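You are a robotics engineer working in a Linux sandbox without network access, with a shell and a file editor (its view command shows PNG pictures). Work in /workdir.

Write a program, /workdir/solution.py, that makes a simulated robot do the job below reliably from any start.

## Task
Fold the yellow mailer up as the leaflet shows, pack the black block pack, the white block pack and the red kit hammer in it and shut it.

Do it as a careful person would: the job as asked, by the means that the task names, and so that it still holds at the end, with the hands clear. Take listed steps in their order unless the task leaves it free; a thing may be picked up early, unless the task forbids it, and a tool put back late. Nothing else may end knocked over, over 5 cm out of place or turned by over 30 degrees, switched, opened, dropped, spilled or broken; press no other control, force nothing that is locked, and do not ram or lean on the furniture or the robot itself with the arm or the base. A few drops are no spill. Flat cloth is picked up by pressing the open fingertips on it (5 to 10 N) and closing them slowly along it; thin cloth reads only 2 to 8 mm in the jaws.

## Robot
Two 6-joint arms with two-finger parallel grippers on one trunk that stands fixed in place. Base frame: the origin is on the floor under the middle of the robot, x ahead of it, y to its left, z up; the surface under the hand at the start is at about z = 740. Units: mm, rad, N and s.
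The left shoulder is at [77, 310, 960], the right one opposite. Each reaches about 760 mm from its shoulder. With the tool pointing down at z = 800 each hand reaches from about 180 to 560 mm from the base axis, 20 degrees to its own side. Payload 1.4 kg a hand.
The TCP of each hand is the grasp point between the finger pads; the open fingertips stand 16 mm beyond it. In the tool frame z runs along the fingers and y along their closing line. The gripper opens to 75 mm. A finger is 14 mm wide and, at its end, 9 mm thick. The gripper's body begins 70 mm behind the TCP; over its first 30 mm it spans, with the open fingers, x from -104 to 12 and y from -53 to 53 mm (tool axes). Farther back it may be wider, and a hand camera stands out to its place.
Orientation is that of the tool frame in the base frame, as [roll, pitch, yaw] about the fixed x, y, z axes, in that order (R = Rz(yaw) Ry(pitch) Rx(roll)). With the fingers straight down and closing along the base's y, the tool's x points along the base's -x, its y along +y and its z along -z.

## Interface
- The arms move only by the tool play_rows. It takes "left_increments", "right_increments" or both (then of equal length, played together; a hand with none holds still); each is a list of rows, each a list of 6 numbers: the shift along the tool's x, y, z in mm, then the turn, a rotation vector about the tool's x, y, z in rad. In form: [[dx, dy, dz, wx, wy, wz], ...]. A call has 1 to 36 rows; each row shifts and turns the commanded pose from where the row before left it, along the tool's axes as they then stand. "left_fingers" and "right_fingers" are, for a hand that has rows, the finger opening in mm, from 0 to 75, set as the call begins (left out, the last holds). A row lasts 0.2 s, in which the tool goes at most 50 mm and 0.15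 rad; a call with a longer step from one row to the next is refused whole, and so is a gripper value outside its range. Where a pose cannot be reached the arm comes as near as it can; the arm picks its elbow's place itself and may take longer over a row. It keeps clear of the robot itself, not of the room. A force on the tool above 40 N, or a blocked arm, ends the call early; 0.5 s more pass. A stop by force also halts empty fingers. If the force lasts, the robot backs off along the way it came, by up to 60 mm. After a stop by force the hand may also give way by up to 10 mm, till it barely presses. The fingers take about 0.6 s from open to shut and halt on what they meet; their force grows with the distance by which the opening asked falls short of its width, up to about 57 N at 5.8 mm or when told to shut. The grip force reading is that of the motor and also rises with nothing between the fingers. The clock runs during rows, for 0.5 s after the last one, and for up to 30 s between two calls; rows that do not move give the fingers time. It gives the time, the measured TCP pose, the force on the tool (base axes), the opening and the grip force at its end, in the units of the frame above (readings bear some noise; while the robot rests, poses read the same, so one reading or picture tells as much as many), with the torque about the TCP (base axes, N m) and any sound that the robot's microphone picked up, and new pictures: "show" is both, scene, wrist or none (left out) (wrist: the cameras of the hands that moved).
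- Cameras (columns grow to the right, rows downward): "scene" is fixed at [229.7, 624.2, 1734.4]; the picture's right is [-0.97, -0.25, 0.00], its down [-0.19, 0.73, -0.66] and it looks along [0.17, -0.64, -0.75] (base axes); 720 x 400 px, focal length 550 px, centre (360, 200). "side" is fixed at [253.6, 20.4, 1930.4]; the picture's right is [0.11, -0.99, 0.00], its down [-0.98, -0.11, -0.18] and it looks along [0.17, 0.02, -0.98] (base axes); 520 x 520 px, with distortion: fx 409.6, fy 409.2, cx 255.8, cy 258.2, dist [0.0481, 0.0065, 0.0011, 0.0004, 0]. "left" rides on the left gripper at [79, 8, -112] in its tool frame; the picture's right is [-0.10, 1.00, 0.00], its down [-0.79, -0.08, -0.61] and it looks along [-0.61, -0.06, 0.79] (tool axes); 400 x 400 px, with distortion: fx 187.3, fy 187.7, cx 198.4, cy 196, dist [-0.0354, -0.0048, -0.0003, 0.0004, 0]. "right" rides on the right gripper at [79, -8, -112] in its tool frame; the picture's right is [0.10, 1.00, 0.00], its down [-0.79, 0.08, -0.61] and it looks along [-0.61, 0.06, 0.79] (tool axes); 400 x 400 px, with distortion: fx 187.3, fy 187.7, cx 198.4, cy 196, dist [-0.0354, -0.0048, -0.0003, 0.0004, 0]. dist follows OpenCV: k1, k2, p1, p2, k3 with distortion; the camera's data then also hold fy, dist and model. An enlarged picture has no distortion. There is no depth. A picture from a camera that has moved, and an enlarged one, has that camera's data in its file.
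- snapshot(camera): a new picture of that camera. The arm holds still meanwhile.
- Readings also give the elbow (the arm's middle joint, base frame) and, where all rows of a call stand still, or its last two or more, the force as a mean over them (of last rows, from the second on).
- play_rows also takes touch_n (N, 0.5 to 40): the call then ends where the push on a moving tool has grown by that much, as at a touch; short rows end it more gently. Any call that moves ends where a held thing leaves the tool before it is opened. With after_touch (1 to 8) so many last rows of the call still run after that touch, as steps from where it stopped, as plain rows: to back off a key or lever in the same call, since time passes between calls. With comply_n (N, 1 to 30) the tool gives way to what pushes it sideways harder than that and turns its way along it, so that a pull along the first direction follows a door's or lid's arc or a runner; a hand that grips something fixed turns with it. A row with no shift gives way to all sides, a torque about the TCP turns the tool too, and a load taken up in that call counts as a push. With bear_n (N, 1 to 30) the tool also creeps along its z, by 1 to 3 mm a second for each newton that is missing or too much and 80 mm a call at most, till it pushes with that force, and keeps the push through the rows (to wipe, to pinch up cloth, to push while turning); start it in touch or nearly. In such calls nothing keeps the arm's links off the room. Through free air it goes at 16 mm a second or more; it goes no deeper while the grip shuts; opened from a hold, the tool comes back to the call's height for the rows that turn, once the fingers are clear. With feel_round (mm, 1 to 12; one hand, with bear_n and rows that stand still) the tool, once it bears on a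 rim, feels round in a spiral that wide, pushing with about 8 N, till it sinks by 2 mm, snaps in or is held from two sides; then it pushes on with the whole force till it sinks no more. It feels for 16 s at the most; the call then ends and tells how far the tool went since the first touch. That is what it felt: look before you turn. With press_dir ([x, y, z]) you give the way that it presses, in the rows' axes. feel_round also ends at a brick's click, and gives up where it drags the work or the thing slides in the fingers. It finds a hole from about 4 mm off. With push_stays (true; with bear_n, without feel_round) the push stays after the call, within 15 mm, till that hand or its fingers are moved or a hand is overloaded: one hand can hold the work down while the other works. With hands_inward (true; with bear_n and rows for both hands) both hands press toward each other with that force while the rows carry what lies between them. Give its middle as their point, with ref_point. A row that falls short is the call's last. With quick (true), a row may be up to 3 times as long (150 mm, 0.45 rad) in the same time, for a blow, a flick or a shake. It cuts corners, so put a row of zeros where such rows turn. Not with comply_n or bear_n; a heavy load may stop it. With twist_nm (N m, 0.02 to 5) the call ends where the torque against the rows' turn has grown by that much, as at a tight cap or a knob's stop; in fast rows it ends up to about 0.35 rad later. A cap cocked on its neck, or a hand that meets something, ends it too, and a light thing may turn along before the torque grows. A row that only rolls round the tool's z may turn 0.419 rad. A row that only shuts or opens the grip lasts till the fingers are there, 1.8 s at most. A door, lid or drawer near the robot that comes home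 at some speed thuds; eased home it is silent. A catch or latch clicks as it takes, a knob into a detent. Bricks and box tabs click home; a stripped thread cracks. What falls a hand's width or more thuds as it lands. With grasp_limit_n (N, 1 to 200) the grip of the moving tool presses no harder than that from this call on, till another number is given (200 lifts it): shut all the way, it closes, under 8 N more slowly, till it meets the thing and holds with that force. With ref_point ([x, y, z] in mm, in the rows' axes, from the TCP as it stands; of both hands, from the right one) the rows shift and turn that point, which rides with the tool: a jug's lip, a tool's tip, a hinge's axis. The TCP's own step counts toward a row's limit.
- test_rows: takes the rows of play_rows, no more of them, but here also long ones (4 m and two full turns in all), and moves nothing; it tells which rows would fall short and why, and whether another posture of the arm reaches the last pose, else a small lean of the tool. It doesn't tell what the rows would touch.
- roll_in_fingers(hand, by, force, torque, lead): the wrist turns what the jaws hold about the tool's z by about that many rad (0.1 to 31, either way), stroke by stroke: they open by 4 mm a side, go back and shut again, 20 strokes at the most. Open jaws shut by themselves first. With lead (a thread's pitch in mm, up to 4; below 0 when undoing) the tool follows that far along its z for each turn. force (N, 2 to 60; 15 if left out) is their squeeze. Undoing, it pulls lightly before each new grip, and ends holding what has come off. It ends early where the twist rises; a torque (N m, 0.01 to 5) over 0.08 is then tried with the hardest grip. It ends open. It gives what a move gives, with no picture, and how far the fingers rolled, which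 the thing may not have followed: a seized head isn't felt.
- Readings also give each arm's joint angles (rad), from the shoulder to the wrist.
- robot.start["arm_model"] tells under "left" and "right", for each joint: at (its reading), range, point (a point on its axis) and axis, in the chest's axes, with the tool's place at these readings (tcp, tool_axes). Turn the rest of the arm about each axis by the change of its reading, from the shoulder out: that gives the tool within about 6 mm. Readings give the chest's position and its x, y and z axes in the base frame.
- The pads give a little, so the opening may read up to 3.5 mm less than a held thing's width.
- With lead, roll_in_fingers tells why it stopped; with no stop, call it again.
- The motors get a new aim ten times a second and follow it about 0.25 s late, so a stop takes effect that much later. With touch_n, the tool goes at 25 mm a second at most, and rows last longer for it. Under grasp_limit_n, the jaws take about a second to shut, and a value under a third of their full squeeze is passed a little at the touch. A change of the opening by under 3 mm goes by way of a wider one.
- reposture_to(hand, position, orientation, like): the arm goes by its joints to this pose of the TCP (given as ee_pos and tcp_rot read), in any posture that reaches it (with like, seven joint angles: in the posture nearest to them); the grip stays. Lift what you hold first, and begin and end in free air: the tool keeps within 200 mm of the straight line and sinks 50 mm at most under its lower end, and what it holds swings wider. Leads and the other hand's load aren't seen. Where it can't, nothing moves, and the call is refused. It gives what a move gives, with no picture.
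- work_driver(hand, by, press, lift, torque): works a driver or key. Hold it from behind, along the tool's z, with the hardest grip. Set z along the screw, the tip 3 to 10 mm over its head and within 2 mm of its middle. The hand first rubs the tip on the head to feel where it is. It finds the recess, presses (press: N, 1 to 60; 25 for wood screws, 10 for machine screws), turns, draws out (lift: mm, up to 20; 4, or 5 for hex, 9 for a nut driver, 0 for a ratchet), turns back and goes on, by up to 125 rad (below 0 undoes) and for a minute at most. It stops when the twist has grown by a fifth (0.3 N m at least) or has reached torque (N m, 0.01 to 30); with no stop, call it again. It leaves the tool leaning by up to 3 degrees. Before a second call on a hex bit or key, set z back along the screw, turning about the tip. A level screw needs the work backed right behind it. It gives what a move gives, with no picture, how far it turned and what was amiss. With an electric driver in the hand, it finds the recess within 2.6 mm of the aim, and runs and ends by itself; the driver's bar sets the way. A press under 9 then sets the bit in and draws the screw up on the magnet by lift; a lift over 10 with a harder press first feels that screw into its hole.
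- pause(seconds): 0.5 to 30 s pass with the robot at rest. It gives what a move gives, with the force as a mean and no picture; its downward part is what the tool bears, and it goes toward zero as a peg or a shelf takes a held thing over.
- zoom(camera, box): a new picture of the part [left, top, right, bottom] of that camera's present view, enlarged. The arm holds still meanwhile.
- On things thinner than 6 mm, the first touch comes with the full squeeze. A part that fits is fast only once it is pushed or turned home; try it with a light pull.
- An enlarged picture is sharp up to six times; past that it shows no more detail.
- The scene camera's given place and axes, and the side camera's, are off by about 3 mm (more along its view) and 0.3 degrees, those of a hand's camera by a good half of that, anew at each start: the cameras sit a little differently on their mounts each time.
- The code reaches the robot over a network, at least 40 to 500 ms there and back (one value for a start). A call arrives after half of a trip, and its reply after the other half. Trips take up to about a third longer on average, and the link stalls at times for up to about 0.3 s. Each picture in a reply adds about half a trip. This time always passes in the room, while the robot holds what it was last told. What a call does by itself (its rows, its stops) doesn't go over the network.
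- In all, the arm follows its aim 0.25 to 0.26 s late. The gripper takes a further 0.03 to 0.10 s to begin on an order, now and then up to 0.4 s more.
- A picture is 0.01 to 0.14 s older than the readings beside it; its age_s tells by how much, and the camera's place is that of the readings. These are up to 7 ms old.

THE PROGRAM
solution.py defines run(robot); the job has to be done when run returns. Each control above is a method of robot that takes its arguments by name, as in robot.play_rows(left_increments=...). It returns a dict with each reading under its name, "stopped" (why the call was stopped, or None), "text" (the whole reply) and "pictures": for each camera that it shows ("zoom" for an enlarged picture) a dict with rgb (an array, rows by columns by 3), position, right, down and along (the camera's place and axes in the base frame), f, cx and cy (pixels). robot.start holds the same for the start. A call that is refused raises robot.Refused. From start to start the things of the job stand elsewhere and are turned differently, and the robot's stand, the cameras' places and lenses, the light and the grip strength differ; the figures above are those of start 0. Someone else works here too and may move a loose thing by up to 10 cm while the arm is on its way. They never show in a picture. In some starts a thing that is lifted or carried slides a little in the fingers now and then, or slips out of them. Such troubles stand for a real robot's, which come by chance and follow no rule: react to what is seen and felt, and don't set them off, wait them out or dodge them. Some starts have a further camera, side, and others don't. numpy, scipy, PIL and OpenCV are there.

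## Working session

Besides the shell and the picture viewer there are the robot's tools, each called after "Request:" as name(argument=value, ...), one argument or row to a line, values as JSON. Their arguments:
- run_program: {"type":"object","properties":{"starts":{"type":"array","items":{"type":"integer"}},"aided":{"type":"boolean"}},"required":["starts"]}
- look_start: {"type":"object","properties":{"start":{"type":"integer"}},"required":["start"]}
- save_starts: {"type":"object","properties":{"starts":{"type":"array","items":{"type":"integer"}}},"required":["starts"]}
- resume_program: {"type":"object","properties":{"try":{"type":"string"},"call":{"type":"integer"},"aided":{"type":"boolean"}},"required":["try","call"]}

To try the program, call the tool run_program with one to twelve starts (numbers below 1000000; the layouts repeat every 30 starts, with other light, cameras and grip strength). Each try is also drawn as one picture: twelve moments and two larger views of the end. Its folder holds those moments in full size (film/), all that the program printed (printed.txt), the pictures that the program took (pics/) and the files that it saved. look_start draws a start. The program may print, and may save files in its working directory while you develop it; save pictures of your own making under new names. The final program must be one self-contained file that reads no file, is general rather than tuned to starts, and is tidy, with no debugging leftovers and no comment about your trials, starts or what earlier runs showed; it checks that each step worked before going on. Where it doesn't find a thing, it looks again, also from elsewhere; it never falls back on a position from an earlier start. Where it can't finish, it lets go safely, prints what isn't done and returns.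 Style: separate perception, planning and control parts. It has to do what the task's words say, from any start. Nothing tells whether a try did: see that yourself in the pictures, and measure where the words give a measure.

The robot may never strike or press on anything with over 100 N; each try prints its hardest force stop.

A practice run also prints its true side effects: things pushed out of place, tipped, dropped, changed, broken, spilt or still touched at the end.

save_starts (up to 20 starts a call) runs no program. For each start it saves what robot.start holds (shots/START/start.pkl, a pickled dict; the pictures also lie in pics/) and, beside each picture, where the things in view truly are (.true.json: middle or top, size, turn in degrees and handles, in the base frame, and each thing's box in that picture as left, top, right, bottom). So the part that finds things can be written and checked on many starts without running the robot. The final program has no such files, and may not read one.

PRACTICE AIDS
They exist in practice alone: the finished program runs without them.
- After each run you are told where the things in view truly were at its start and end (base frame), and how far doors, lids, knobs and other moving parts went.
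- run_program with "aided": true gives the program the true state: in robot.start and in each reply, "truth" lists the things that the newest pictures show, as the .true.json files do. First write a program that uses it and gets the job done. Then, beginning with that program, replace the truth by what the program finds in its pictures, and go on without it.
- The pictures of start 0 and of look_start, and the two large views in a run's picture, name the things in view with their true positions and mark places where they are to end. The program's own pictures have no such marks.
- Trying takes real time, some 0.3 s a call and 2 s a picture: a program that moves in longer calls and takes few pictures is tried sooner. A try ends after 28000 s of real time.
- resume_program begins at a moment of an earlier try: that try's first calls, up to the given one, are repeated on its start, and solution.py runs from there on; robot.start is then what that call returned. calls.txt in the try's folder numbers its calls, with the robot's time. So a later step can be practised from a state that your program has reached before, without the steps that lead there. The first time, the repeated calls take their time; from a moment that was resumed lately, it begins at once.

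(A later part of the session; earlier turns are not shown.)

```bash
cd /workdir/dev && cat p2_sight.py p1_card.py
```

```text
# ---------------------------------------------------------------- perception: the mailer

NAMES = list(PANELS)
CREASES = NAMES[1:]


def _carried():
    """For each panel, the creases that move it."""
    table = np.zeros((len(NAMES), len(CREASES)))
    for row, name in zip(table, NAMES):
        while name != "floor":
            row[CREASES.index(name)] = 1
            name = PANELS[name].parent
    return table


def _edges(stride=7):
    """Points along every panel's edge: its panel, its place and outward direction there, and whether it is a crease."""
    rows = []
    for index, (name, panel) in enumerate(PANELS.items()):
        joined = [other for key, other in PANELS.items() if other.parent == name or key == panel.parent]
        for a, b, outward in zip(panel.corners, np.roll(panel.corners, -1, 0), panel.normals):
            count = round(np.linalg.norm(b - a) / stride)
            for point in np.linspace(a, b, 2 * count + 1)[1::2]:
                beyond = apply(panel.flat, point + outward)
                crease = any(other.distance(apply(inverse(other.flat), beyond)) == 0 for other in joined)
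                notch = name == "front" and outward[0] > 0.9 and abs(point[1]) < 12
                tab = name.endswith("inner") and outward[0] > 0.9 and 21 < abs(point[1]) < 49
                if not notch:
                    rows.append([index, *(point + 4 * tab * outward), *outward, crease])
    rows = np.array(rows)
    return rows[:, 0].astype(int), rows[:, 1:4], rows[:, 4:7], rows[:, 7] > 0


CARRIED = _carried()
EDGE_PANEL, EDGE_POINT, EDGE_OUTWARD, EDGE_IS_CREASE = _edges()


def panel_poses(place, angles):
    return place @ np.array(list(crease_frames(angles).values()))


def edge_points(poses, inward=0):
    own = poses[EDGE_PANEL]
    return np.einsum("nij,nj->ni", own[:, :3, :3], EDGE_POINT - inward * EDGE_OUTWARD) + own[:, :3, 3]


def card_in_line(poses, eye, points, own):
    """How far (mm) behind each point the line of sight first meets a panel other than its own; negative if before it."""
    nearest = np.full(len(points), np.inf)
    for index, (panel, pose) in enumerate(zip(PANELS.values(), poses)):
        start, ray = (eye - pose[:3, 3]) @ pose[:3, :3], (points - eye) @ pose[:3, :3]
        share = -start[2] / (ray[:, 2] + 1e-9)
        inside = ((start + share[:, None] * ray) @ panel.normals.T <= panel.offsets + 0.5).all(1)
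        nearest = np.where(inside & (share > 0) & (own != index), np.minimum(share, nearest), nearest)
    return (nearest - 1) * np.linalg.norm(points - eye, axis=1)


def sample(image, pixels, outside=0.0):
    """An image's values at pixel positions, given as an array of rows by columns by 2."""
    return cv2.remap(image, pixels.astype(np.float32), None, cv2.INTER_LINEAR, borderValue=outside)


def hidden_by(balls, camera, rays):
    """Which of these rays, given in the camera's axes, pass through a sphere."""
    middles = apply(inverse(camera), balls[:, :3])
    grazing = (middles ** 2).sum(1) - (balls[:, 3] + 5) ** 2
    rays = rays / np.linalg.norm(rays, axis=-1, keepdims=True)
    return (rays @ middles[grazing > 400].T > np.sqrt(grazing[grazing > 400])).any(-1)


class View:
    """A picture made ready for measuring. For a hand's camera, `hand`, `joints` and `tip` are the readings beside it."""

    def __init__(self, picture, arms, hand=None, joints=None, tip=np.eye(4)):
        self.picture, self.hand, self.joints = picture, hand, joints
        self.given = frame(pointing(picture["along"], picture["right"]), picture["position"])
        self.mount = inverse(tip) @ self.given
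        self.camera = self.given
        self.rgb = cv2.GaussianBlur(picture["rgb"].astype(np.float32), (0, 0), 0.7)
        red, green, blue = self.rgb.transpose(2, 0, 1)
        self.card = ((blue < 0.47 * green) & (red > 45) & (green > 0.56 * red) & (green < 1.08 * red)).astype(np.float32)
        self.yellow = (red + green) / 2 - blue
        self.yellow /= np.median(self.yellow[self.card > 0]) if self.card.sum() > 200 else 150
        self.clear = self.unhidden(arms)

    def unhidden(self, balls):
        """The pixels that none of these spheres hides."""
        picture, (height, width) = self.picture, self.card.shape
        grid = np.stack(np.meshgrid(np.arange(1.5, width, 4), np.arange(1.5, height, 4)), -1)
        rays = np.dstack([(grid - (picture["cx"], picture["cy"])) / picture["f"], np.ones(grid.shape[:2])])
        rays[..., :2] += (grid - self.pixels(apply(self.given, rays))) / picture["f"]
        return cv2.resize(np.float32(~hidden_by(balls, self.given, rays)), (width, height))

    def pixels(self, points):
        """Where points of the base frame show in the picture; those behind the camera fall outside it."""
        picture, seen = self.picture, apply(inverse(self.camera), points)
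        depth = np.maximum(seen[..., 2], 1e-3)
        x, y = np.clip(seen[..., 0] / depth, -9, 9), np.clip(seen[..., 1] / depth, -9, 9)
        if "dist" in picture:
            k1, k2, p1, p2, k3 = picture["dist"]
            r = np.minimum(x * x + y * y, 3)
            radial = 1 + r * (k1 + r * (k2 + r * k3))
            x, y = x * radial + 2 * p1 * x * y + p2 * (r + 2 * x * x), y * radial + p1 * (r + 2 * y * y) + 2 * p2 * x * y
        return np.stack([picture["f"] * x + picture["cx"], picture.get("fy", picture["f"]) * y + picture["cy"]], -1)


class Contours:
    """The card's edges that an eye at this place sees, against the room or against card farther off."""

    def __init__(self, poses, eye, chosen=slice(None)):
        panel, crease = EDGE_PANEL[chosen], EDGE_IS_CREASE[chosen]
        points, normal = edge_points(poses)[chosen], poses[panel, :3, 2]
        outward = np.einsum("nij,nj->ni", poses[panel, :3, :3], EDGE_OUTWARD[chosen])
        along, ray = np.cross(normal, outward), points - eye
        across = np.cross(along, ray)
        across *= (np.sign((across * outward).sum(1)) / np.linalg.norm(across, axis=1))[:, None]
        facing = -np.sign((normal * ray).sum(1))[:, None]
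        points = points + CARD / 2 * np.where(crease[:, None], across, facing * normal)
        cut = CARD * abs((normal * across).sum(1)) * ((outward * ray).sum(1) < 0) * ~crease
        before = card_in_line(poses, eye, points - 2 * outward, panel)
        beyond = card_in_line(poses, eye, points + (cut + 3.5)[:, None] * across, panel)
        keep = (before > -4) & (np.isinf(beyond) | (beyond > 6) & ~crease)
        self.panel, self.points, self.along, self.across = panel[keep], points[keep], along[keep], across[keep]
        self.cut, self.free = cut[keep], np.isinf(beyond[keep])
        self.levers = np.c_[self.across, np.cross(self.points, self.across)]

    def project(self, view):
        """Each point's pixel, its edge's direction and normal there, and the pixels that a millimetre makes."""
        self.pixels = view.pixels(self.points)
        self.tangent = view.pixels(self.points + self.along) - self.pixels
        self.tangent /= np.linalg.norm(self.tangent, axis=1)[:, None] + 1e-9
        self.normal = self.tangent[:, ::-1] * (1, -1)
        gain = ((view.pixels(self.points + self.across) - self.pixels) * self.normal).sum(1)
        self.normal *= np.sign(gain)[:, None]
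        self.gain = abs(gain) + 1e-6
        self.shown = sample(view.clear, self.pixels[None])[0] > 0.99

    def find(self, view, reach):
        """How far (mm) beyond each point the picture has such an edge, within `reach` pixels, and how plain it is."""
        shares = np.linspace(-1, 1, 41)
        offsets = np.multiply.outer(reach * np.ones(len(self.points)), shares)

        def at(image, shift, aside=0):
            steps = offsets + np.reshape(shift, (-1, 1))
            return sample(image, (self.pixels + aside * self.tangent)[:, None] + steps[..., None] * self.normal[:, None])

        drop = sum(at(view.yellow, -0.75, aside) - at(view.yellow, 0.75, aside) for aside in (-1.5, 0, 1.5)) / 3
        cut = self.cut * self.gain
        drop = np.where((self.free | (cut > 0.8))[:, None], drop, abs(drop))
        behind = at(view.card, cut + 3)
        plain = drop * at(view.card, -1.5) * at(view.clear, 2) * np.where(self.free[:, None], 1 - 0.8 * behind, behind)
        rows, peak = np.arange(len(plain)), (plain * np.exp(-shares ** 2)).argmax(1)
        near = abs(offsets - offsets[rows, peak, None]) < 1.6
        weights = np.maximum(drop - 0.5 * drop[rows, peak, None], 0) * near + 1e-9 * near
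        return (weights * offsets).sum(1) / weights.sum(1) / self.gain, plain[rows, peak] * self.shown


def hinge_twists(place, poses):
    """What a millimetre or a degree of the mailer's place, and a degree of each crease, does to the card."""
    axes = np.r_[place[:3, :3].T, -poses[1:, :3, 1]] * np.radians(1)
    points = np.r_[poses[[0, 0, 0], :3, 3], poses[1:, :3, 3]]
    return np.r_[np.c_[place[:3, :3].T, np.zeros((3, 3))], np.c_[np.cross(points, axes), axes]]


def edge_slopes(contours, twists):
    """How far (mm) each edge point moves outward for a unit of each of the mailer's values."""
    return contours.levers @ twists.T * np.c_[np.ones((len(contours.panel), 6)), CARRIED[contours.panel]]


def locate(views, place, angles, shift, turn_by):
    """The place, within a shift (mm) and a turn (degrees) of this one, where the card covers most of what is yellow."""
    points = edge_points(panel_poses(np.eye(4), angles), 8)[::7]
    maps = [cv2.GaussianBlur((2 * view.card - 1) * view.clear, (0, 0), 2) for view in views]
    for stride, twirl in ((20, 10), (7, 3.5), (3, 1.5)):
        marks = np.arange(-shift, shift + 1, stride)
        shifts = np.stack(np.meshgrid(marks, marks, [0]), -1).reshape(-1, 1, 3)
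        found = []
        for yaw in np.arange(-turn_by, turn_by + 0.1, twirl):
            turned = place @ frame(rot_z(yaw))
            scores = sum(sample(image, view.pixels(apply(turned, points) + shifts)).mean(1) for view, image in zip(views, maps))
            found.append((scores.max(), frame(origin=shifts[scores.argmax(), 0]) @ turned))
        place, shift, turn_by = max(found, key=lambda entry: entry[0])[1], 1.05 * stride, 1.05 * twirl
    return place


class Sight:
    """What is known of the mailer's place and creases and of the arms' errors: one estimate that pictures refine."""

    COUNT = 6 + len(CREASES)
    SLOTS = {"left": slice(COUNT, COUNT + 18), "right": slice(COUNT + 18, COUNT + 36)}
    WOBBLE = np.array([0.8, 0.8, 0.8, 0.17, 0.17, 0.17])

    def __init__(self):
        self.place, self.angles = table_place(400, -150, 0), dict.fromkeys(CREASES, 0.0)
        self.errors = {hand: ArmErrors(hand) for hand in HANDS}
        self.variance = np.diag(np.r_[np.ones(self.COUNT), ArmErrors.SPREAD, ArmErrors.SPREAD] ** 2)
        self.support = {}

    def doubt(self, shift, yaw, tilt, creases):
        """Start afresh on the mailer, with these spreads (mm, degrees) about what is expected of it now."""
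        self.place = on_table(self.place)
        spreads = np.r_[shift, shift, 0.1 + tilt, tilt, tilt, yaw, [creases[name] for name in CREASES]]
        self.variance = block_diag(np.diag(spreads ** 2), self.variance[self.COUNT:, self.COUNT:])

    def draft(self):
        sight = copy(self)
        sight.errors = dict(self.errors)
        return sight

    def loosened(self, worked):
        """A copy with the doubt that is left after the hands have worked on these creases."""
        sight = self.draft()
        sight.doubt(7, 2.5, 0.25, {name: 10 if name in worked else 3 for name in CREASES})
        return sight

    def mailer_variance(self):
        return self.variance[:self.COUNT, :self.COUNT]

    def adopt(self, other):
        self.place, self.angles, self.variance, self.support = other.place, other.angles, other.variance, other.support
        self.errors.update(other.errors)

    def find_blank(self, views, shift, turn_by):
        self.place = locate(views, self.place, self.angles, shift, turn_by)
        self.doubt(20, 5, 0.02, dict.fromkeys(CREASES, 0.3))

    def learn(self, view):
        """Take in a picture of the flat blank; where it does not fit, the blank may have been moved. Tells if it fits."""
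        for moved in (False, True):
            sight = self.draft()
            if moved:
                sight.aim_camera(view)
                sight.find_blank([view], 120, 40)
            if sight.refine([view]) > 0.6:
                self.adopt(sight)
                return True
        return False

    def measure(self, views, worked):
        sight = self.loosened(worked)
        self.share = sight.refine(views)
        self.adopt(sight)
        return True

    def aim_camera(self, view, wobble=np.zeros(6)):
        if view.hand:
            view.camera = self.errors[view.hand].true_camera(view.joints, nudge(wobble) @ view.mount)

    def camera_twists(self, view):
        """What a unit of each of the arm's errors, and of the picture's own wobble, does to its camera."""
        values, step = self.errors[view.hand].values, 1e-3
        cameras = [ArmErrors(view.hand, values + step * change[:18]).true_camera(view.joints, nudge(step * change[18:]) @ view.mount)
                   for change in np.eye(25, 24, -1)]
        return np.array([twist(cameras[0], camera) for camera in cameras[1:]]) / step

    def refine(self, views, rounds=(1, 0.7, 0.45, 0.3, 0.18, 0.1, 0.05, 0.02)):
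        """Fit the card's edges to those in the hands' pictures, looking less far for them in each round."""
        count = len(self.variance)
        variance = block_diag(self.variance, np.diag(np.tile(self.WOBBLE, len(views)) ** 2))
        prior, change = np.linalg.inv(variance), np.zeros(len(variance))
        place, angles, errors = self.place, dict(self.angles), dict(self.errors)
        cameras = [self.camera_twists(view) for view in views]
        for scale in rounds:
            poses, parts = panel_poses(self.place, self.angles), []
            twists = hinge_twists(self.place, poses)
            for index, (view, camera) in enumerate(zip(views, cameras)):
                own = slice(count + 6 * index, count + 6 * index + 6)
                self.aim_camera(view, change[own])
                contours = Contours(poses, view.camera[:3, 3])
                contours.project(view)
                slopes = np.zeros((len(contours.panel), len(change)))
                slopes[:, :self.COUNT] = edge_slopes(contours, twists)
                slopes[:, self.SLOTS[view.hand]], slopes[:, own] = np.split(-contours.levers @ camera.T, [18], 1)
                reach = np.clip(2.5 * scale * contours.gain * np.sqrt((slopes @ variance * slopes).sum(1)), 3, 32)
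                offsets, plain = contours.find(view, reach)
                noise = np.hypot(0.5 / contours.gain, 0.7) * np.where(contours.free, 1, 1.5)
                found = plain > np.where(contours.free, 0.1, 0.06)
                parts.append([a[contours.shown] for a in (slopes, offsets, noise, reach / contours.gain, found, contours.panel)])
            slopes, offsets, noise, reach, found, panel = map(np.concatenate, zip(*parts))
            step = np.zeros(len(change))
            for width in (1, 0.6, 0.4, 0.25):
                weights = found / noise ** 2 / (1 + ((offsets - slopes @ step) / np.maximum(width * reach, noise)) ** 2) ** 2
                information = prior + slopes.T * weights @ slopes / 3
                step = np.linalg.solve(information, slopes.T * weights @ offsets / 3 - prior @ change)
            change += step
            self.place = place @ nudge(change[:6])
            self.angles = {name: angles[name] + more for name, more in zip(CREASES, change[6:])}
            self.errors.update({hand: ArmErrors(hand, errors[hand].values + change[slot]) for hand, slot in self.SLOTS.items()})
        self.variance = np.linalg.inv(information)[:count, :count]
        fits = found & (abs(offsets - slopes @ step) < 2 * noise)
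        self.support = {name: (fits[panel == index].sum(), (panel == index).sum()) for index, name in enumerate(NAMES)}
        return fits.sum() / (len(fits) + 10)


# ---------------------------------------------------------------- the mailer's shape
# Mailer frame: origin on the table under the floor's middle, x toward the lid, y to the left.

TABLE = 740.0
CARD = 2.8
SIDES = {"left": 1, "right": -1}


def table_place(x, y, yaw):
    return frame(rot_z(yaw), (x, y, TABLE))


def on_table(pose):
    return table_place(*pose[:2, 3], heading(pose))


class Panel:
    """A flat piece of the blank. Its own frame sits on its crease: x points away from the crease, z is up."""

    def __init__(self, parent, crease, outward, outline):
        self.parent = parent
        along = np.array([*outward, 0.0])
        self.flat = frame(np.array([along, np.cross(UP, along), UP]).T, (*crease, CARD / 2))
        corners = apply(inverse(self.flat), [(*p, CARD / 2) for p in outline])
        edges = np.roll(corners, -1, 0) - corners
        self.corners = corners if np.cross(corners, edges)[:, 2].sum() > 0 else corners[::-1]
        edges = np.roll(self.corners, -1, 0) - self.corners
        self.normals = np.cross(edges, UP) / np.linalg.norm(edges, axis=1)[:, None]
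        self.offsets = (self.normals * self.corners).sum(1)
        self.length = self.corners[:, 0].max()
        self.stiffness = 0.0274 * np.ptp(self.corners[abs(self.corners[:, 0]) < 1, 1]) if parent else 0

    def distance(self, points):
        """Distance from the card's surface of points given in the panel's frame."""
        outside = np.maximum((points @ self.normals.T - self.offsets).max(-1), 0)
        return np.hypot(outside, np.maximum(abs(points[..., 2]) - CARD / 2, 0))


def _panels():
    def both(half):
        return half + [(u, -v) for u, v in half[::-1]]

    panels = {
        "floor": Panel(None, (0, 0), (1, 0), both([(-66.5, 108), (66.5, 108)])),
        "front": Panel("floor", (-66.5, 0), (-1, 0), both([(-66.5, 106), (-137.7, 106)])),
        "back": Panel("floor", (66.5, 0), (1, 0), both([(66.5, 105.5), (137.5, 105.5)])),
        "lid": Panel("back", (137.5, 0), (1, 0), both([(137.5, 98), (267.3, 98)])),
        "tuck": Panel("lid", (267.3, 0), (1, 0),
                      both([(267.3, 92.7), (310, 92.7), (319, 91), (326, 86), (330.7, 79), (332.5, 70)])),
    }
    ear = [(135.5, 106), (133, 143), (119.5, 167.5), (74, 167.5), (69.7, 163.5), (69.7, 106)]
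    wing = [(142, 98), (142, 104), (144.5, 113), (152.5, 128), (171, 145), (194.5, 159), (239, 159), (260, 98)]
    for side, s in SIDES.items():
        def add(name, parent, crease, outline):
            panels[f"{side} {name}"] = Panel(parent, (crease[0], s * crease[1]), (0, s), [(u, s * v) for u, v in outline])

        add("front ear", "front", (-66.5, 106), [(-u, v) for u, v in ear])
        add("back ear", "back", (66.5, 106), ear)
        add("wing", "lid", (137.5, 98), wing)
        add("outer", "floor", (0, 108), [(-68.2, 108), (-68.2, 180.2), (68.2, 180.2), (68.2, 108)])
        add("top", f"{side} outer", (0, 180.2), [(-64, 180.2), (-64, 186), (64, 186), (64, 180.2)])
        add("inner", f"{side} top", (0, 186), [(-64, 186), (-61, 255.3), (61, 255.3), (64, 186)])
    return panels


PANELS = _panels()


@lru_cache(4000)
def _crease_frames(angles):
    frames = {}
    for (name, panel), angle in zip(PANELS.items(), angles):
        base = frames[panel.parent] @ inverse(PANELS[panel.parent].flat) if panel.parent else np.eye(4)
        c, s = cos(angle), sin(angle)
        frames[name] = base @ panel.flat @ frame([[c, 0, -s], [0, 1, 0], [s, 0, c]])
    return frames


def crease_frames(angles):
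    """Every panel's frame in the mailer frame, for crease angles in degrees (flat where none is given)."""
    return _crease_frames(tuple(angles.get(name, 0) for name in PANELS))


def set_angle(most):
    """The angle that a crease keeps after it was folded this far."""
    return max(0.0, 0.557 * most - 7)


def crease_moment(name, angle, kept=0.0):
    """The moment (N mm) that holds a crease at this angle, if it has kept the angle `kept` so far."""
    elastic = max(12.6, 7 + 0.443 * abs(angle))
    return PANELS[name].stiffness * np.clip(angle - kept, -elastic, elastic)
```

```bash
cd /workdir/dev && cat p4_room.py p6_arms.py x_dev.py
```

```text
# ---------------------------------------------------------------- planning: room for the arms

NO_LOAD, NO_BALLS = np.zeros(6), np.zeros((0, 4))
PAST_FINGERS = unit((-0.27, 0, 0.96))
MOST_BEND = 13
FINGER_COUNT, HAND_COUNT = 2 * len(FINGER_BALLS), len(hand_balls(0))
SHOULDERS = np.array([(65, y, z, 75) for y in (-300, 300) for z in (900, 930, 960, 990)])
PLATE_MIDDLE, PLATE_HALF = np.array([47, 0, 822]), np.array([123, 425, 43])


class Way:
    """A pose of the fingertips, the load that the hand puts on there, and the creases' angles then."""

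    def __init__(self, pose, load=NO_LOAD, angles=None):
        self.pose, self.load, self.angles = pose, load, angles


class Step:
    """One stretch of a hand's work, in the mailer's frame.

    `fingers` is the opening asked for and `width` the one expected; `touch` names what the fingers may meet.
    After the step the hand waits for `hold` seconds, and its opening has to lie within `holds`."""

    def __init__(self, name, ways, fingers=None, width=None, grip=None, pace=10, touch=(), rows=1, hold=0, holds=None):
        self.name, self.ways, self.fingers, self.grip = name, ways, fingers, grip
        self.width = fingers if width is None else width
        self.pace, self.touch, self.rows, self.hold, self.holds = pace, touch, rows, hold, holds


def card_gap(balls, states, touch=()):
    """The least room (mm) between spheres in the mailer's frame and the card or the table, and what sets it.

    `balls` has one set of spheres for each of the card's `states`."""
    frames = [crease_frames(angles) for angles in states]
    gaps = {"table": balls[..., 2]}
    for name, panel in PANELS.items():
        poses = np.array([f[name] for f in frames])
        gaps[name] = panel.distance((balls[..., :3] - poses[:, None, :3, 3]) @ poses[:, :3, :3])
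    allowance = 11 * (np.arange(balls.shape[1]) < FINGER_COUNT)
    return min(((d - balls[..., 3] + allowance * (name in touch)).min(), name) for name, d in gaps.items())


def body_gap(balls):
    """The least room (mm) between a hand's spheres and the robot's plate or shoulders."""
    outside = np.maximum(abs(balls[..., :3] - PLATE_MIDDLE) - PLATE_HALF, 0)
    return min((np.linalg.norm(outside, axis=-1) - balls[..., 3]).min() - 10, ball_gap(balls, SHOULDERS))


def station(hand, swing, radius, height, tilt):
    """A pose in free air, with the arm swung toward the robot's middle and the fingers leaning outward."""
    out = SIGN[hand]
    return frame(rot_z(-out * swing) @ rot_y(-tilt) @ DOWN, (60 + radius * cos(swing), out * (300 - radius * sin(swing)), height))


class Room:
    """What one arm has to keep clear of: the card, the robot, the clutter, the other arm and the things to pack."""

    def __init__(self, errors, place, angles, clutter, arm=NO_BALLS, things=NO_BALLS):
        self.hand, self.errors, self.place, self.angles = errors.hand, errors, place, angles
        self.clutter, self.arm, self.things = clutter, arm, things

    def changed(self, **changes):
        room = copy(self)
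        vars(room).update(changes)
        return room

    def gaps(self, balls, states, touch=()):
        gaps = [(body_gap(balls[:, :HAND_COUNT]), "the robot"),
                card_gap(moved_balls(inverse(self.place), balls), states, touch)]
        if self.clutter:
            gaps.append((self.clutter.gap(balls[:, FINGER_COUNT * ("clutter" in touch):]), "clutter"))
        if len(self.arm):
            gaps.append((ball_gap(balls, self.arm) - 15, "the other arm"))
        if len(self.things):
            gaps.append((ball_gap(balls, self.things), "a thing"))
        return gaps

    def reach(self, poses, loads=NO_LOAD):
        """The room left to the arm's limits, both where it truly is and where it is told to be."""
        told = forward(self.hand, self.errors.motor_joints(poses, loads))
        return np.minimum(reach_margin(self.hand, poses), reach_margin(self.hand, told))

    def margins(self, steps):
        """For each step and each kind of limit, the room that is left: (mm or degrees, what limits, step)."""
        found, angles = [], self.angles
        for step in steps:
            states = []
            for way in step.ways:
                angles = way.angles or angles
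                states.append(angles)
            poses = self.place @ np.array([way.pose for way in step.ways])
            loads = np.array([move_wrench(self.place, way.load) for way in step.ways])
            joints = solve_joints(self.hand, poses)[0]
            gaps = [(self.reach(poses, loads).min(), "reach"),
                    (2.5 * (MOST_BEND - abs(joint_bends(self.hand, joints, loads)).max()), "the arm's softness"),
                    *self.gaps(arm_balls(self.hand, joints, step.width), states, step.touch)]
            found += [(room, what, step.name) for room, what in gaps]
        return found

    def score(self, steps):
        return soft_least([room for room, *_ in self.margins(steps)])

    def clearance(self, joints, opening, cargo=NO_BALLS):
        """The least room (mm) around the arm in any of these postures, with `cargo` riding on the hand."""
        balls = np.concatenate([arm_balls(self.hand, joints, opening), moved_balls(forward(self.hand, joints), cargo)], 1)
        return min(self.gaps(balls, [self.angles]))[0]

    def sliding(self, target, grip=None):
        """The room left to the card, and to the hand that holds it at `grip`, on the way to another place."""
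        places = np.array([blend(self.place, target, share) for share in np.linspace(0.2, 1, 5)])
        card = edge_points(panel_poses(np.eye(4), self.angles))[::3]
        rooms = [self.clutter.gap(moved_balls(places, np.c_[card, np.zeros(len(card))]))]
        if grip is not None:
            rooms += [self.reach(places @ grip).min(), body_gap(moved_balls(places @ grip, hand_balls(0)))]
        return min(rooms)

    def way_out(self, pose, opening):
        """Poses on the clearest short way from between the card's panels."""
        ways = [[shifted(pose, share * 65 * unit(up * UP - back * pose[:3, 2] + out * aside)) for share in (0.3, 0.6, 1)]
                for aside in [unit((pose - self.place)[:3, 3] * (1, 1, 0))]
                for up, back, out in ((0, 1, 0), (1, 0, 0), (1, 1, 0), (0, 1, 1), (0.2, 0, 1))]
        return max(ways, key=lambda way: min(self.reach(np.array(way)).min(), 15)
                   + sum(min(self.clearance(solve_joints(self.hand, pose[None])[0], opening), 10) for pose in way))

    def route(self, start, end, opening, cargo=NO_BALLS):
        """Stations on a short and clear way between two poses, with the joints going straight from one to the next."""
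        def near(pose):
            return [pose, backed(pose, 50), *(shifted(pose, (x, 0, z)) for x, z in ((0, 50), (50, 60), (0, 110), (20, 180)))]

        high = [station(self.hand, swing, *rest) for swing in (0, 35, 65) for rest in ((250, 1010, 10), (330, 1090, 30), (380, 940, 25))]
        poses = np.array(near(start) + near(end) + high)
        joints, usable = solve_joints(self.hand, poses)[0], self.reach(poses) > 6
        usable[[0, 6]] = True

        def length(a, b):
            return abs((joints[a] - joints[b]) * (1, 1, 1, 0.6, 0.6, 0.4)).max()

        @lru_cache(None)
        def room(a, b):
            return self.clearance(np.linspace(joints[a], joints[b], 3 + int(length(a, b) / 2.5)), opening, cargo)

        paths = {tuple(dict.fromkeys((0, a, b, c, 6))) for a in range(6) for b in (0, *range(12, len(poses))) for c in range(6, 12)}
        paths = sorted((path for path in paths if usable[list(path)].all() and path[-1] == 6),
                       key=lambda path: sum(length(a, b) + 3 for a, b in zip(path, path[1:])))
        for wanted in (22, 12, 5, -4):
            for path in paths:
                if all(room(a, b) > min(wanted, room(a, a) - 2, room(b, b) - 2) and min(room(b, b) - wanted, b != 6) >= 0
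                       for a, b in zip(path, path[1:])):
                    return poses[list(path[1:])]
        return None


def viewpoints(room, mount, target, scatter, distances, count):
    """Up to `count` free poses from which the hand's camera sees the surroundings of a point past its fingers."""
    random, tries = np.random.default_rng(0), 25 * count
    tilts = np.c_[random.uniform(0, 360, tries), 66 * random.random(tries) ** 0.7, random.uniform(0, 360, tries)]
    poses = np.tile(np.eye(4), (tries, 1, 1))
    poses[:, :3, :3] = Rotation.from_euler("ZYZ", tilts, degrees=True).as_matrix() @ DOWN
    sight_line = mount[:3, 3] + np.outer(random.uniform(*distances, tries), PAST_FINGERS)
    poses[:, :3, 3] = target + random.uniform(-1, 1, (tries, 3)) * scatter - np.einsum("nij,nj->ni", poses[:, :3, :3], sight_line)
    free = (pose for pose in poses[room.reach(poses) > 12] if room.clearance(solve_joints(room.hand, pose[None])[0], 75) > 35)
    return list(islice(free, count))


def information(room, mount, pose):
    """What a picture from this pose would tell about the mailer's place and creases, and how many edge points it has."""
    camera, poses = pose @ mount, panel_poses(room.place, room.angles)
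    contours = Contours(poses, camera[:3, 3])
    rays = apply(inverse(camera), contours.points)
    arms = np.vstack([arm_balls(room.hand, solve_joints(room.hand, pose)[0], 75), room.arm])
    shown = (abs(rays[:, :2]).max(1) < rays[:, 2]) & ~hidden_by(arms, camera, rays)
    slopes = edge_slopes(contours, hinge_twists(room.place, poses))
    weights = shown * np.where(contours.free, 1, 0.3) / (3 * (0.5 + (rays[:, 2] / 370) ** 2))
    return slopes.T * weights @ slopes, shown.sum()


def telling_views(room, mount, start, variance, count):
    """The poses whose pictures, together, leave least doubt about the mailer."""
    top = edge_points(panel_poses(room.place, room.angles))[:, 2].max()
    target = (*room.place[:2, 3], 0.7 * TABLE + 0.3 * top)
    choices = [(pose, information(room, mount, pose)[0]) for pose in viewpoints(room, mount, target, (50, 70, 30), (230, 400), 45)]
    known, chosen = np.linalg.inv(variance), [start]
    enough = np.r_[0.3, 0.3, 0.3, 0.15, 0.15, 0.15, np.full(len(CREASES), 0.8)] ** 2

    def cost(choice):
        travel = abs(np.subtract(*solve_joints(room.hand, np.array([choice[0], chosen[-1]]))[0])).max()
        return np.log(np.diag(np.linalg.inv(known + choice[1])) + enough).sum() + travel / 150

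    while choices and len(chosen) <= count:
        pose, gained = min(choices, key=cost)
        choices = [choice for choice in choices if gap(choice[0] @ mount, pose @ mount)[0] > 100]
        known = known + gained
        chosen.append(pose)
    return chosen[1:]


def varied_views(room, mount, count):
    """Poses that see the flat blank from postures as unlike as can be, in an order that makes short moves."""
    poses = [pose for pose in viewpoints(room, mount, apply(room.place, (40, 0, 0)), (110, 140, 0), (210, 390), 110)
             if information(room, mount, pose)[1] > 75]
    joints = solve_joints(room.hand, np.array(poses))[0]
    apart = cdist(*[joints * (1, 1, 1, 1, 1, 0.5)] * 2)
    chosen = [apart.sum(1).argmin()]
    while len(chosen) < min(count, len(poses)):
        chosen.append(apart[chosen].min(0).argmax())
    order = [chosen.pop(0)]
    while chosen:
        order.append(chosen.pop(apart[order[-1], chosen].argmin()))
    return [poses[index] for index in order]


def swept(hand, place, steps):
    """Spheres that cover all the room that an arm takes in these steps."""
    parts = []
    for step in steps:
        poses = place @ np.array([way.pose for way in step.ways[::-3]])
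        parts.append(arm_balls(hand, solve_joints(hand, poses)[0], step.width).reshape(-1, 4))
    return np.vstack(parts)


def staying(steps, work):
    """These steps, and a last one in which the hand stays where it is while another's work moves the card."""
    states = [way.angles for step in work for way in step.ways if way.angles][::-2]
    last = steps[-1]
    return steps + [Step("stay", [Way(last.ways[-1].pose, angles=a) for a in states], None, last.width, touch=last.touch)]


def search(score, seeds, strides, enough, rounds=4):
    """Raise a score by changing one value at a time, from the best of some seeds, until it is enough."""
    best, values = max((score(*seed), tuple(seed)) for seed in seeds)
    strides = np.array(strides, float)
    for _ in range(rounds):
        for _ in range(6):
            before = best
            for change in np.diag(strides)[strides > 0]:
                for sign in (1, -1):
                    while best < enough:
                        tried = tuple(values + sign * change)
                        result = score(*tried)
                        if result <= best + 0.01:
                            break
                        best, values = result, tried
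            if best < before + 0.1:
                break
        strides /= 2
    return values, best


def soft_least(values, width=2.0):
    """A little under the least of the values; it rises when any of the lowest does."""
    values = np.array(values)
    return values.min() - width * np.log(np.exp((values.min() - values) / width).sum())


# ---------------------------------------------------------------- control

class Trouble(Exception):
    """A step did not go as planned."""


class Arms:
    """Moves the fingertips along true poses in the base frame, allowing for the arms' errors and softness."""

    def __init__(self, robot, errors):
        self.robot, self.reply, self.errors, self.heard = robot, robot.start, errors, ""
        self.command = {hand: read_tip(self.reply, hand) for hand in HANDS}
        self.load = {hand: NO_LOAD for hand in HANDS}
        self.adrift = set()

    def call(self, control, **arguments):
        try:
            reply = getattr(self.robot, control)(**arguments)
        except self.robot.Refused as refusal:
            raise Trouble(str(refusal)) from refusal
        if "time" in reply:
            self.reply = reply
            self.heard += "".join(line for line in reply["text"].splitlines() if line.startswith("heard"))
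        return reply

    def joints(self, hand):
        return read_joints(self.reply, hand)

    def tip(self, hand):
        return self.errors[hand].true_tip(self.joints(hand))

    def width(self, hand):
        return self.reply[hand + "_width"]

    def balls(self, hand):
        return arm_balls(hand, self.joints(hand) + self.errors[hand].zeros, self.width(hand))

    def view(self, camera, picture):
        """A picture that was taken just now, made ready for measuring."""
        arms = np.vstack([arm_balls(hand, self.joints(hand), self.width(hand)) if hand == camera else self.balls(hand)
                          for hand in HANDS])
        if camera not in HANDS:
            return View(picture, arms)
        view = View(picture, arms, camera, self.joints(camera), read_tip(self.reply, camera))
        view.camera = self.errors[camera].true_camera(view.joints, view.mount)
        return view

    def snapshot(self, camera):
        return self.view(camera, self.call("snapshot", camera=camera)["pictures"][camera])

    def aim(self, hand):
        """The true pose that the hand is told to hold, less the lead that makes its load."""
        joints = solve_joints(hand, self.command[hand])[0]
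        bend = np.zeros(6)
        for _ in range(3):
            bend = joint_bends(hand, joints - bend + self.errors[hand].zeros, self.load[hand])
        return self.errors[hand].true_tip(joints - bend)

    def shortfall(self, hand, direction):
        """The further force along a direction that would bring the fingertips level with their aim."""
        return direction @ (self.aim(hand) - self.tip(hand))[:3, 3] / (direction @ compliance(hand, self.joints(hand)) @ direction)

    def follow(self, paths, pace=10, least=1, **options):
        """Play ways, given in the base frame, for one hand or for both in step; raises Trouble where the robot stops."""
        last, poses = [Way(self.aim(hand), self.load[hand]) for hand in paths], {hand: [] for hand in paths}
        for ways in zip(*paths.values()):
            strides = np.max([(*gap(a.pose, b.pose), np.linalg.norm(b.load[:3] - a.load[:3])) for a, b in zip(last, ways)], 0)
            count = int(np.ceil(max(*strides / (pace, 6.5, 2), 0.1)))
            for hand, a, b in zip(paths, last, ways):
                for share in np.arange(1, count + 1) / count:
                    joints = self.errors[hand].motor_joints(blend(a.pose, b.pose, share), a.load + share * (b.load - a.load))
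                    poses[hand].append(forward(hand, joints))
                self.load[hand] = b.load
            last = ways
        self.send({hand: rows + rows[-1:] * (least - len(rows)) for hand, rows in poses.items()}, **options)

    def send(self, poses, **options):
        count = max(map(len, poses.values()))
        for first in range(0, count, 36):
            increments, ends = {}, {}
            for hand, row_poses in poses.items():
                chain = [self.command[hand], *row_poses[first:first + 36]]
                changes = [TIP @ inverse(a) @ b @ inverse(TIP) for a, b in zip(chain, chain[1:])]
                increments[hand + "_increments"] = [[float(x) for x in (*change[:3, 3], *rotvec(change))] for change in changes]
                ends[hand] = chain[-1]
            reply = self.call("play_rows", **increments, **options)
            self.command.update(ends)
            if reply["stopped"] or "out of reach" in reply["text"]:
                self.adrift.update(poses)
            if reply["stopped"]:
                for hand in poses:
                    self.command[hand], self.load[hand] = read_tip(reply, hand), NO_LOAD
                raise Trouble(reply["stopped"])

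    def realign(self, hand):
        """In free air: where the robot's commanded pose may have parted from the one kept here, make them one again."""
        distance, angle = gap(self.command[hand], read_tip(self.reply, hand))
        if hand in self.adrift or distance > 9 or angle > 3:
            if distance > 25:
                self.command[hand] = read_tip(self.reply, hand)
            pose = self.command[hand] @ inverse(TIP)
            self.call("reposture_to", hand=hand, position=pose[:3, 3].tolist(), like=list(self.reply[hand + "_joint angles"]),
                      orientation=Rotation.from_matrix(pose[:3, :3]).as_euler("xyz").tolist())
            self.adrift.discard(hand)

    def play(self, place, **steps):
        """Carry out a step, planned in the frame `place`, for one hand or one for each, and check how it ends."""
        options, paths = {}, {}
        for hand, step in steps.items():
            paths[hand] = [Way(place @ way.pose, move_wrench(place, way.load)) for way in step.ways]
            if step.fingers is not None:
                options[hand + "_fingers"] = float(step.fingers)
            if step.grip:
                options["grasp_limit_n"] = step.grip
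        self.follow(paths, min(step.pace for step in steps.values()), max(step.rows for step in steps.values()), **options)
        for hand, step in steps.items():
            if step.holds and not step.holds[0] < self.width(hand) < step.holds[1]:
                raise Trouble(f"the {hand} fingers do not hold what they should")
            if gap(self.aim(hand), self.tip(hand))[0] > 45:
                raise Trouble(f"the {hand} hand is held back")
            if step.hold:
                self.call("pause", seconds=step.hold)

    def glide(self, hand, stations, opening=None):
        """Go through free air by the joints, past stations given as true poses."""
        joints, poses = solve_joints(hand, self.command[hand])[0], []
        for station in stations:
            target = self.errors[hand].motor_joints(station, NO_LOAD)
            fine = [forward(hand, q) for q in np.linspace(joints, target, 9)]
            strides = np.array([gap(a, b) for a, b in zip(fine, fine[1:])]).max(0) * 8
            count = int(np.ceil(max(strides[0] / 35, strides[1] / 7.5, 0.1)))
            poses += [forward(hand, q) for q in np.linspace(joints, target, count + 1)[1:]]
            joints = target
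        self.load[hand] = NO_LOAD
        self.send({hand: poses}, **({} if opening is None else {hand + "_fingers": float(opening)}))
        self.realign(hand)


# ---------------------------------------------------------------- dev harness
import pickle,sys,os,time,traceback
np.set_printoptions(precision=1,suppress=True,linewidth=200)
LOG=open('log.txt','w')
def log(*a): print(*a,file=LOG,flush=True)
def brief(o,n=2): return ' | '.join('%d %s@%s'%x for x in sorted(o)[:n])
def short(n): return ''.join(w[0] for w in n.split()) if ' ' in n else n[0].upper()
def pl(p): return '(%.0f,%.0f,%.1f)'%(p[0,3],p[1,3],heading(p))
class DevArms(Arms):
    n=0
    def call(s,control,**k):
        s.n+=1; r=super().call(control,**k)
        if 'time' in r:
            for l in r['text'].split('\n'):
                if not l.startswith(('stops so far','time:','left_','right_','chest ','left joints allow','right joints allow')): log('   TEXT',s.n,l[:170])
        if control=='reposture_to': log('   REALIGN',s.n,k['hand'])
        if 'truth' in r: s.truth={t['name']:t for t in r['truth']}; s.seen.update(s.truth)
        return r
    def view(s,camera,picture):
        v=super().view(camera,picture)
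        v.raw=(picture,np.vstack([arm_balls(h,s.joints(h),s.width(h)) if h==camera else s.balls(h) for h in HANDS]),v.hand,v.joints,read_tip(s.reply,camera) if v.hand else np.eye(4))
        return v
BaseArms=Arms; Arms=DevArms
def true_state(T):
    out={}
    for n in CREASES:
        for k,t in T.items():
            if 'now' in t and k.endswith('mailer '+{'front':'front wall','back':'back wall','tuck':'tuck flap'}.get(n,n.replace('outer','outer wall').replace('top','wall top').replace('inner','inner wall').replace('wing','lid wing'))): out[n]=t['now']
    m=T.get('yellow mailer'); M=table_place(*m['centre'][:2],m['yaw']+90) if m else None
    if 'lid' not in out and M is not None and 'back' in out:
        for k,t in T.items():
            if 'lid wing' in k:
                a=M[:3,:3].T@t['axis']; g=np.degrees(np.arctan2(a[2],a[0]))-out['back']; out['lid']=(g+60)%180-60
    return M,out
def plain(S): return {k:v for k,v in vars(S).items() if k not in('measure','errors')}|{'angles':dict(S.angles),'ev':{h:S.errors[h].values for h in HANDS}}
def unplain(S,d): vars(S).update(d); S.errors.update({h:ArmErrors(h,v) for h,v in d['ev'].items()}); return S
class Dev(Job):
    fix=True; verbose=1
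    def __init__(s,robot):
        DevArms.seen={}; super().__init__(robot); s.gauge=None; s.looks=0; s.t0=time.process_time(); s.stage=0
        m=s.sight.measure
    def save(s,name):
        a={k:v for k,v in vars(s.arms).items() if k not in('robot','errors')}; a['reply']=dict(a['reply'],pictures={})
        pickle.dump(({k:v for k,v in vars(s).items() if k not in('arms','first_views','survey_views','sight','clutter')},plain(s.sight),s.clutter and vars(s.clutter),a),open(f's{s.arms.n}.pkl','wb'))
    def load(s,path):
        j,si,c,a=pickle.load(open('/workdir/runs/'+path+'.pkl','rb')); vars(s).update(j); unplain(s.sight,si)
        s.clutter=Clutter.__new__(Clutter); vars(s.clutter).update(c); vars(s.arms).update(a); s.t0=time.process_time()
    def plan(s,room,make,seeds,strides,enough=8):
        t=time.process_time(); v,b=search(lambda *v:room.score(make(*v)),seeds,strides,enough); m=room.margins(make(*v))
        if min(m)[0]<4 or s.verbose>1: log('  plan',room.hand[0],np.round(v),brief(m),'%.1fs'%(time.process_time()-t))
        return super().plan(room,make,[v],np.multiply(strides,0),enough)
    def best_place(s,seeds,work,carrier=None,strides=(16,16,4)):
        t=time.process_time(); p=super().best_place(seeds,work,carrier,strides); r=s.rooms_at(p,work,carrier)
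        log('  place',pl(p),'slide %.0f'%r[-1],brief([m for h,a,st in work for m in s.room(h).changed(place=p,arm=NO_BALLS,angles=a).margins(st)]) if min(r[:-1])<4 else '','%.1fs'%(time.process_time()-t)); return p
    def play(s,**steps):
        try: super().play(**steps)
        finally:
            for h,st in steps.items():
                t=inverse(s.place)@s.arms.tip(h); g=inverse(s.place)@s.arms.aim(h); e=t[:3,3]-g[:3,3]
                if s.verbose>1 or np.linalg.norm(e)>12: log('   ',s.arms.n,st.name,h[0],np.round(t[:3,3]).astype(int),'err',np.round(e).astype(int),'%.0fdeg'%gap(t,g)[1],'w',s.arms.width(h))
    def compare(s):
        M,A=true_state(s.arms.seen); txt=''
        if M is not None:
            if s.gauge is None: s.gauge=s.place@inverse(M); log('  gauge',(s.place-M)[:3,3],'%.1f'%heading(s.gauge))
            M=on_table(s.gauge@M); d=inverse(M)@s.place; txt='d%s'%pl(d)
            if s.fix and (np.linalg.norm(d[:2,3])>9 or abs(heading(d))>3): s.sight.place=M; txt+=' FIXED'
        for n in CREASES:
            a=s.angles[n]; new=abs(a-s.shown.get(n,0))>3 if hasattr(s,'shown') else False; off=n in A and abs(a-A[n])>3
            if new or off: txt+=' %s=%.0f'%(short(n),a)+('[%.0f]'%A[n] if n in A else '')
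            if n in A and s.fix and abs(a-A[n])>6: s.sight.angles[n]=A[n]; txt+='!'
        s.shown=dict(s.angles); return txt,M,A
    def look(s,hand,count=2):
        got=[]; sight=s.sight
        def measure(views,worked):
            pre=plain(sight); t=time.process_time(); ok=Sight.measure(sight,views,worked); got.append((pre,[v.raw for v in views],set(worked),time.process_time()-t)); return ok
        sight.measure=measure; s.arms.seen={}
        try: super().look(hand,count)
        finally:
            del sight.measure; txt,M,A=s.compare()
            if got: pickle.dump((got,M,A),open(f'look{s.arms.n}.pkl','wb')); log(s.arms.n,'t%d'%s.arms.reply['time'],'look',hand[0],pl(s.place),'%.2f'%getattr(sight,'share',0),'x%d'%len(got) if len(got)>1 else '',txt)
            s.save('s')
    def survey(s):
        super().survey(); log(s.arms.n,'survey',pl(s.place),'back',s.clutter.back,s.compare()[0]); pickle.dump(([v.raw for v in s.survey_views],s.arms.seen,s.gauge),open('survey.pkl','wb'))
    def recover(s,trouble,hand):
        log(s.arms.n,'TROUBLE',trouble); s.zoom(); super().recover(trouble,hand)
    def zoom(s,cams=('scene','side'),p=(0,0,50),size=420):
        for v,cam in zip([v for v in s.first_views if not v.hand],s.fixed_cameras):
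            if cam in cams:
                q=apply(s.place,p); uv=v.pixels(q); r=size/2*v.picture['f']/np.linalg.norm(q-v.camera[:3,3]); H,W=v.card.shape; rx=r*W/H
                with suppress(Exception): s.arms.call('zoom',camera=cam,box=[int(max(0,uv[0]-rx)),int(max(0,uv[1]-r)),int(min(W,uv[0]+rx)),int(min(H,uv[1]+r))])
    def work(s,first=None,last=99):
        for i,(name,stage) in enumerate(s.stages().items()):
            if (s.stage if first is None else first)<=i<=last:
                s.stage=i; s.save('s'); log('==',i,name,'call',s.arms.n,'t%d'%s.arms.reply['time'],'cpu%d'%(time.process_time()-s.t0))
                try: stage()
                except Exception as e:
                    log('FAILED',repr(e),'' if isinstance(e,(Unfinished,ZeroDivisionError)) else traceback.format_exc()[-700:]); s.zoom(); return
        s.stage=last+1; s.save('s'); log('== end call',s.arms.n,'t%d'%s.arms.reply['time'],'cpu%d'%(time.process_time()-s.t0))
```

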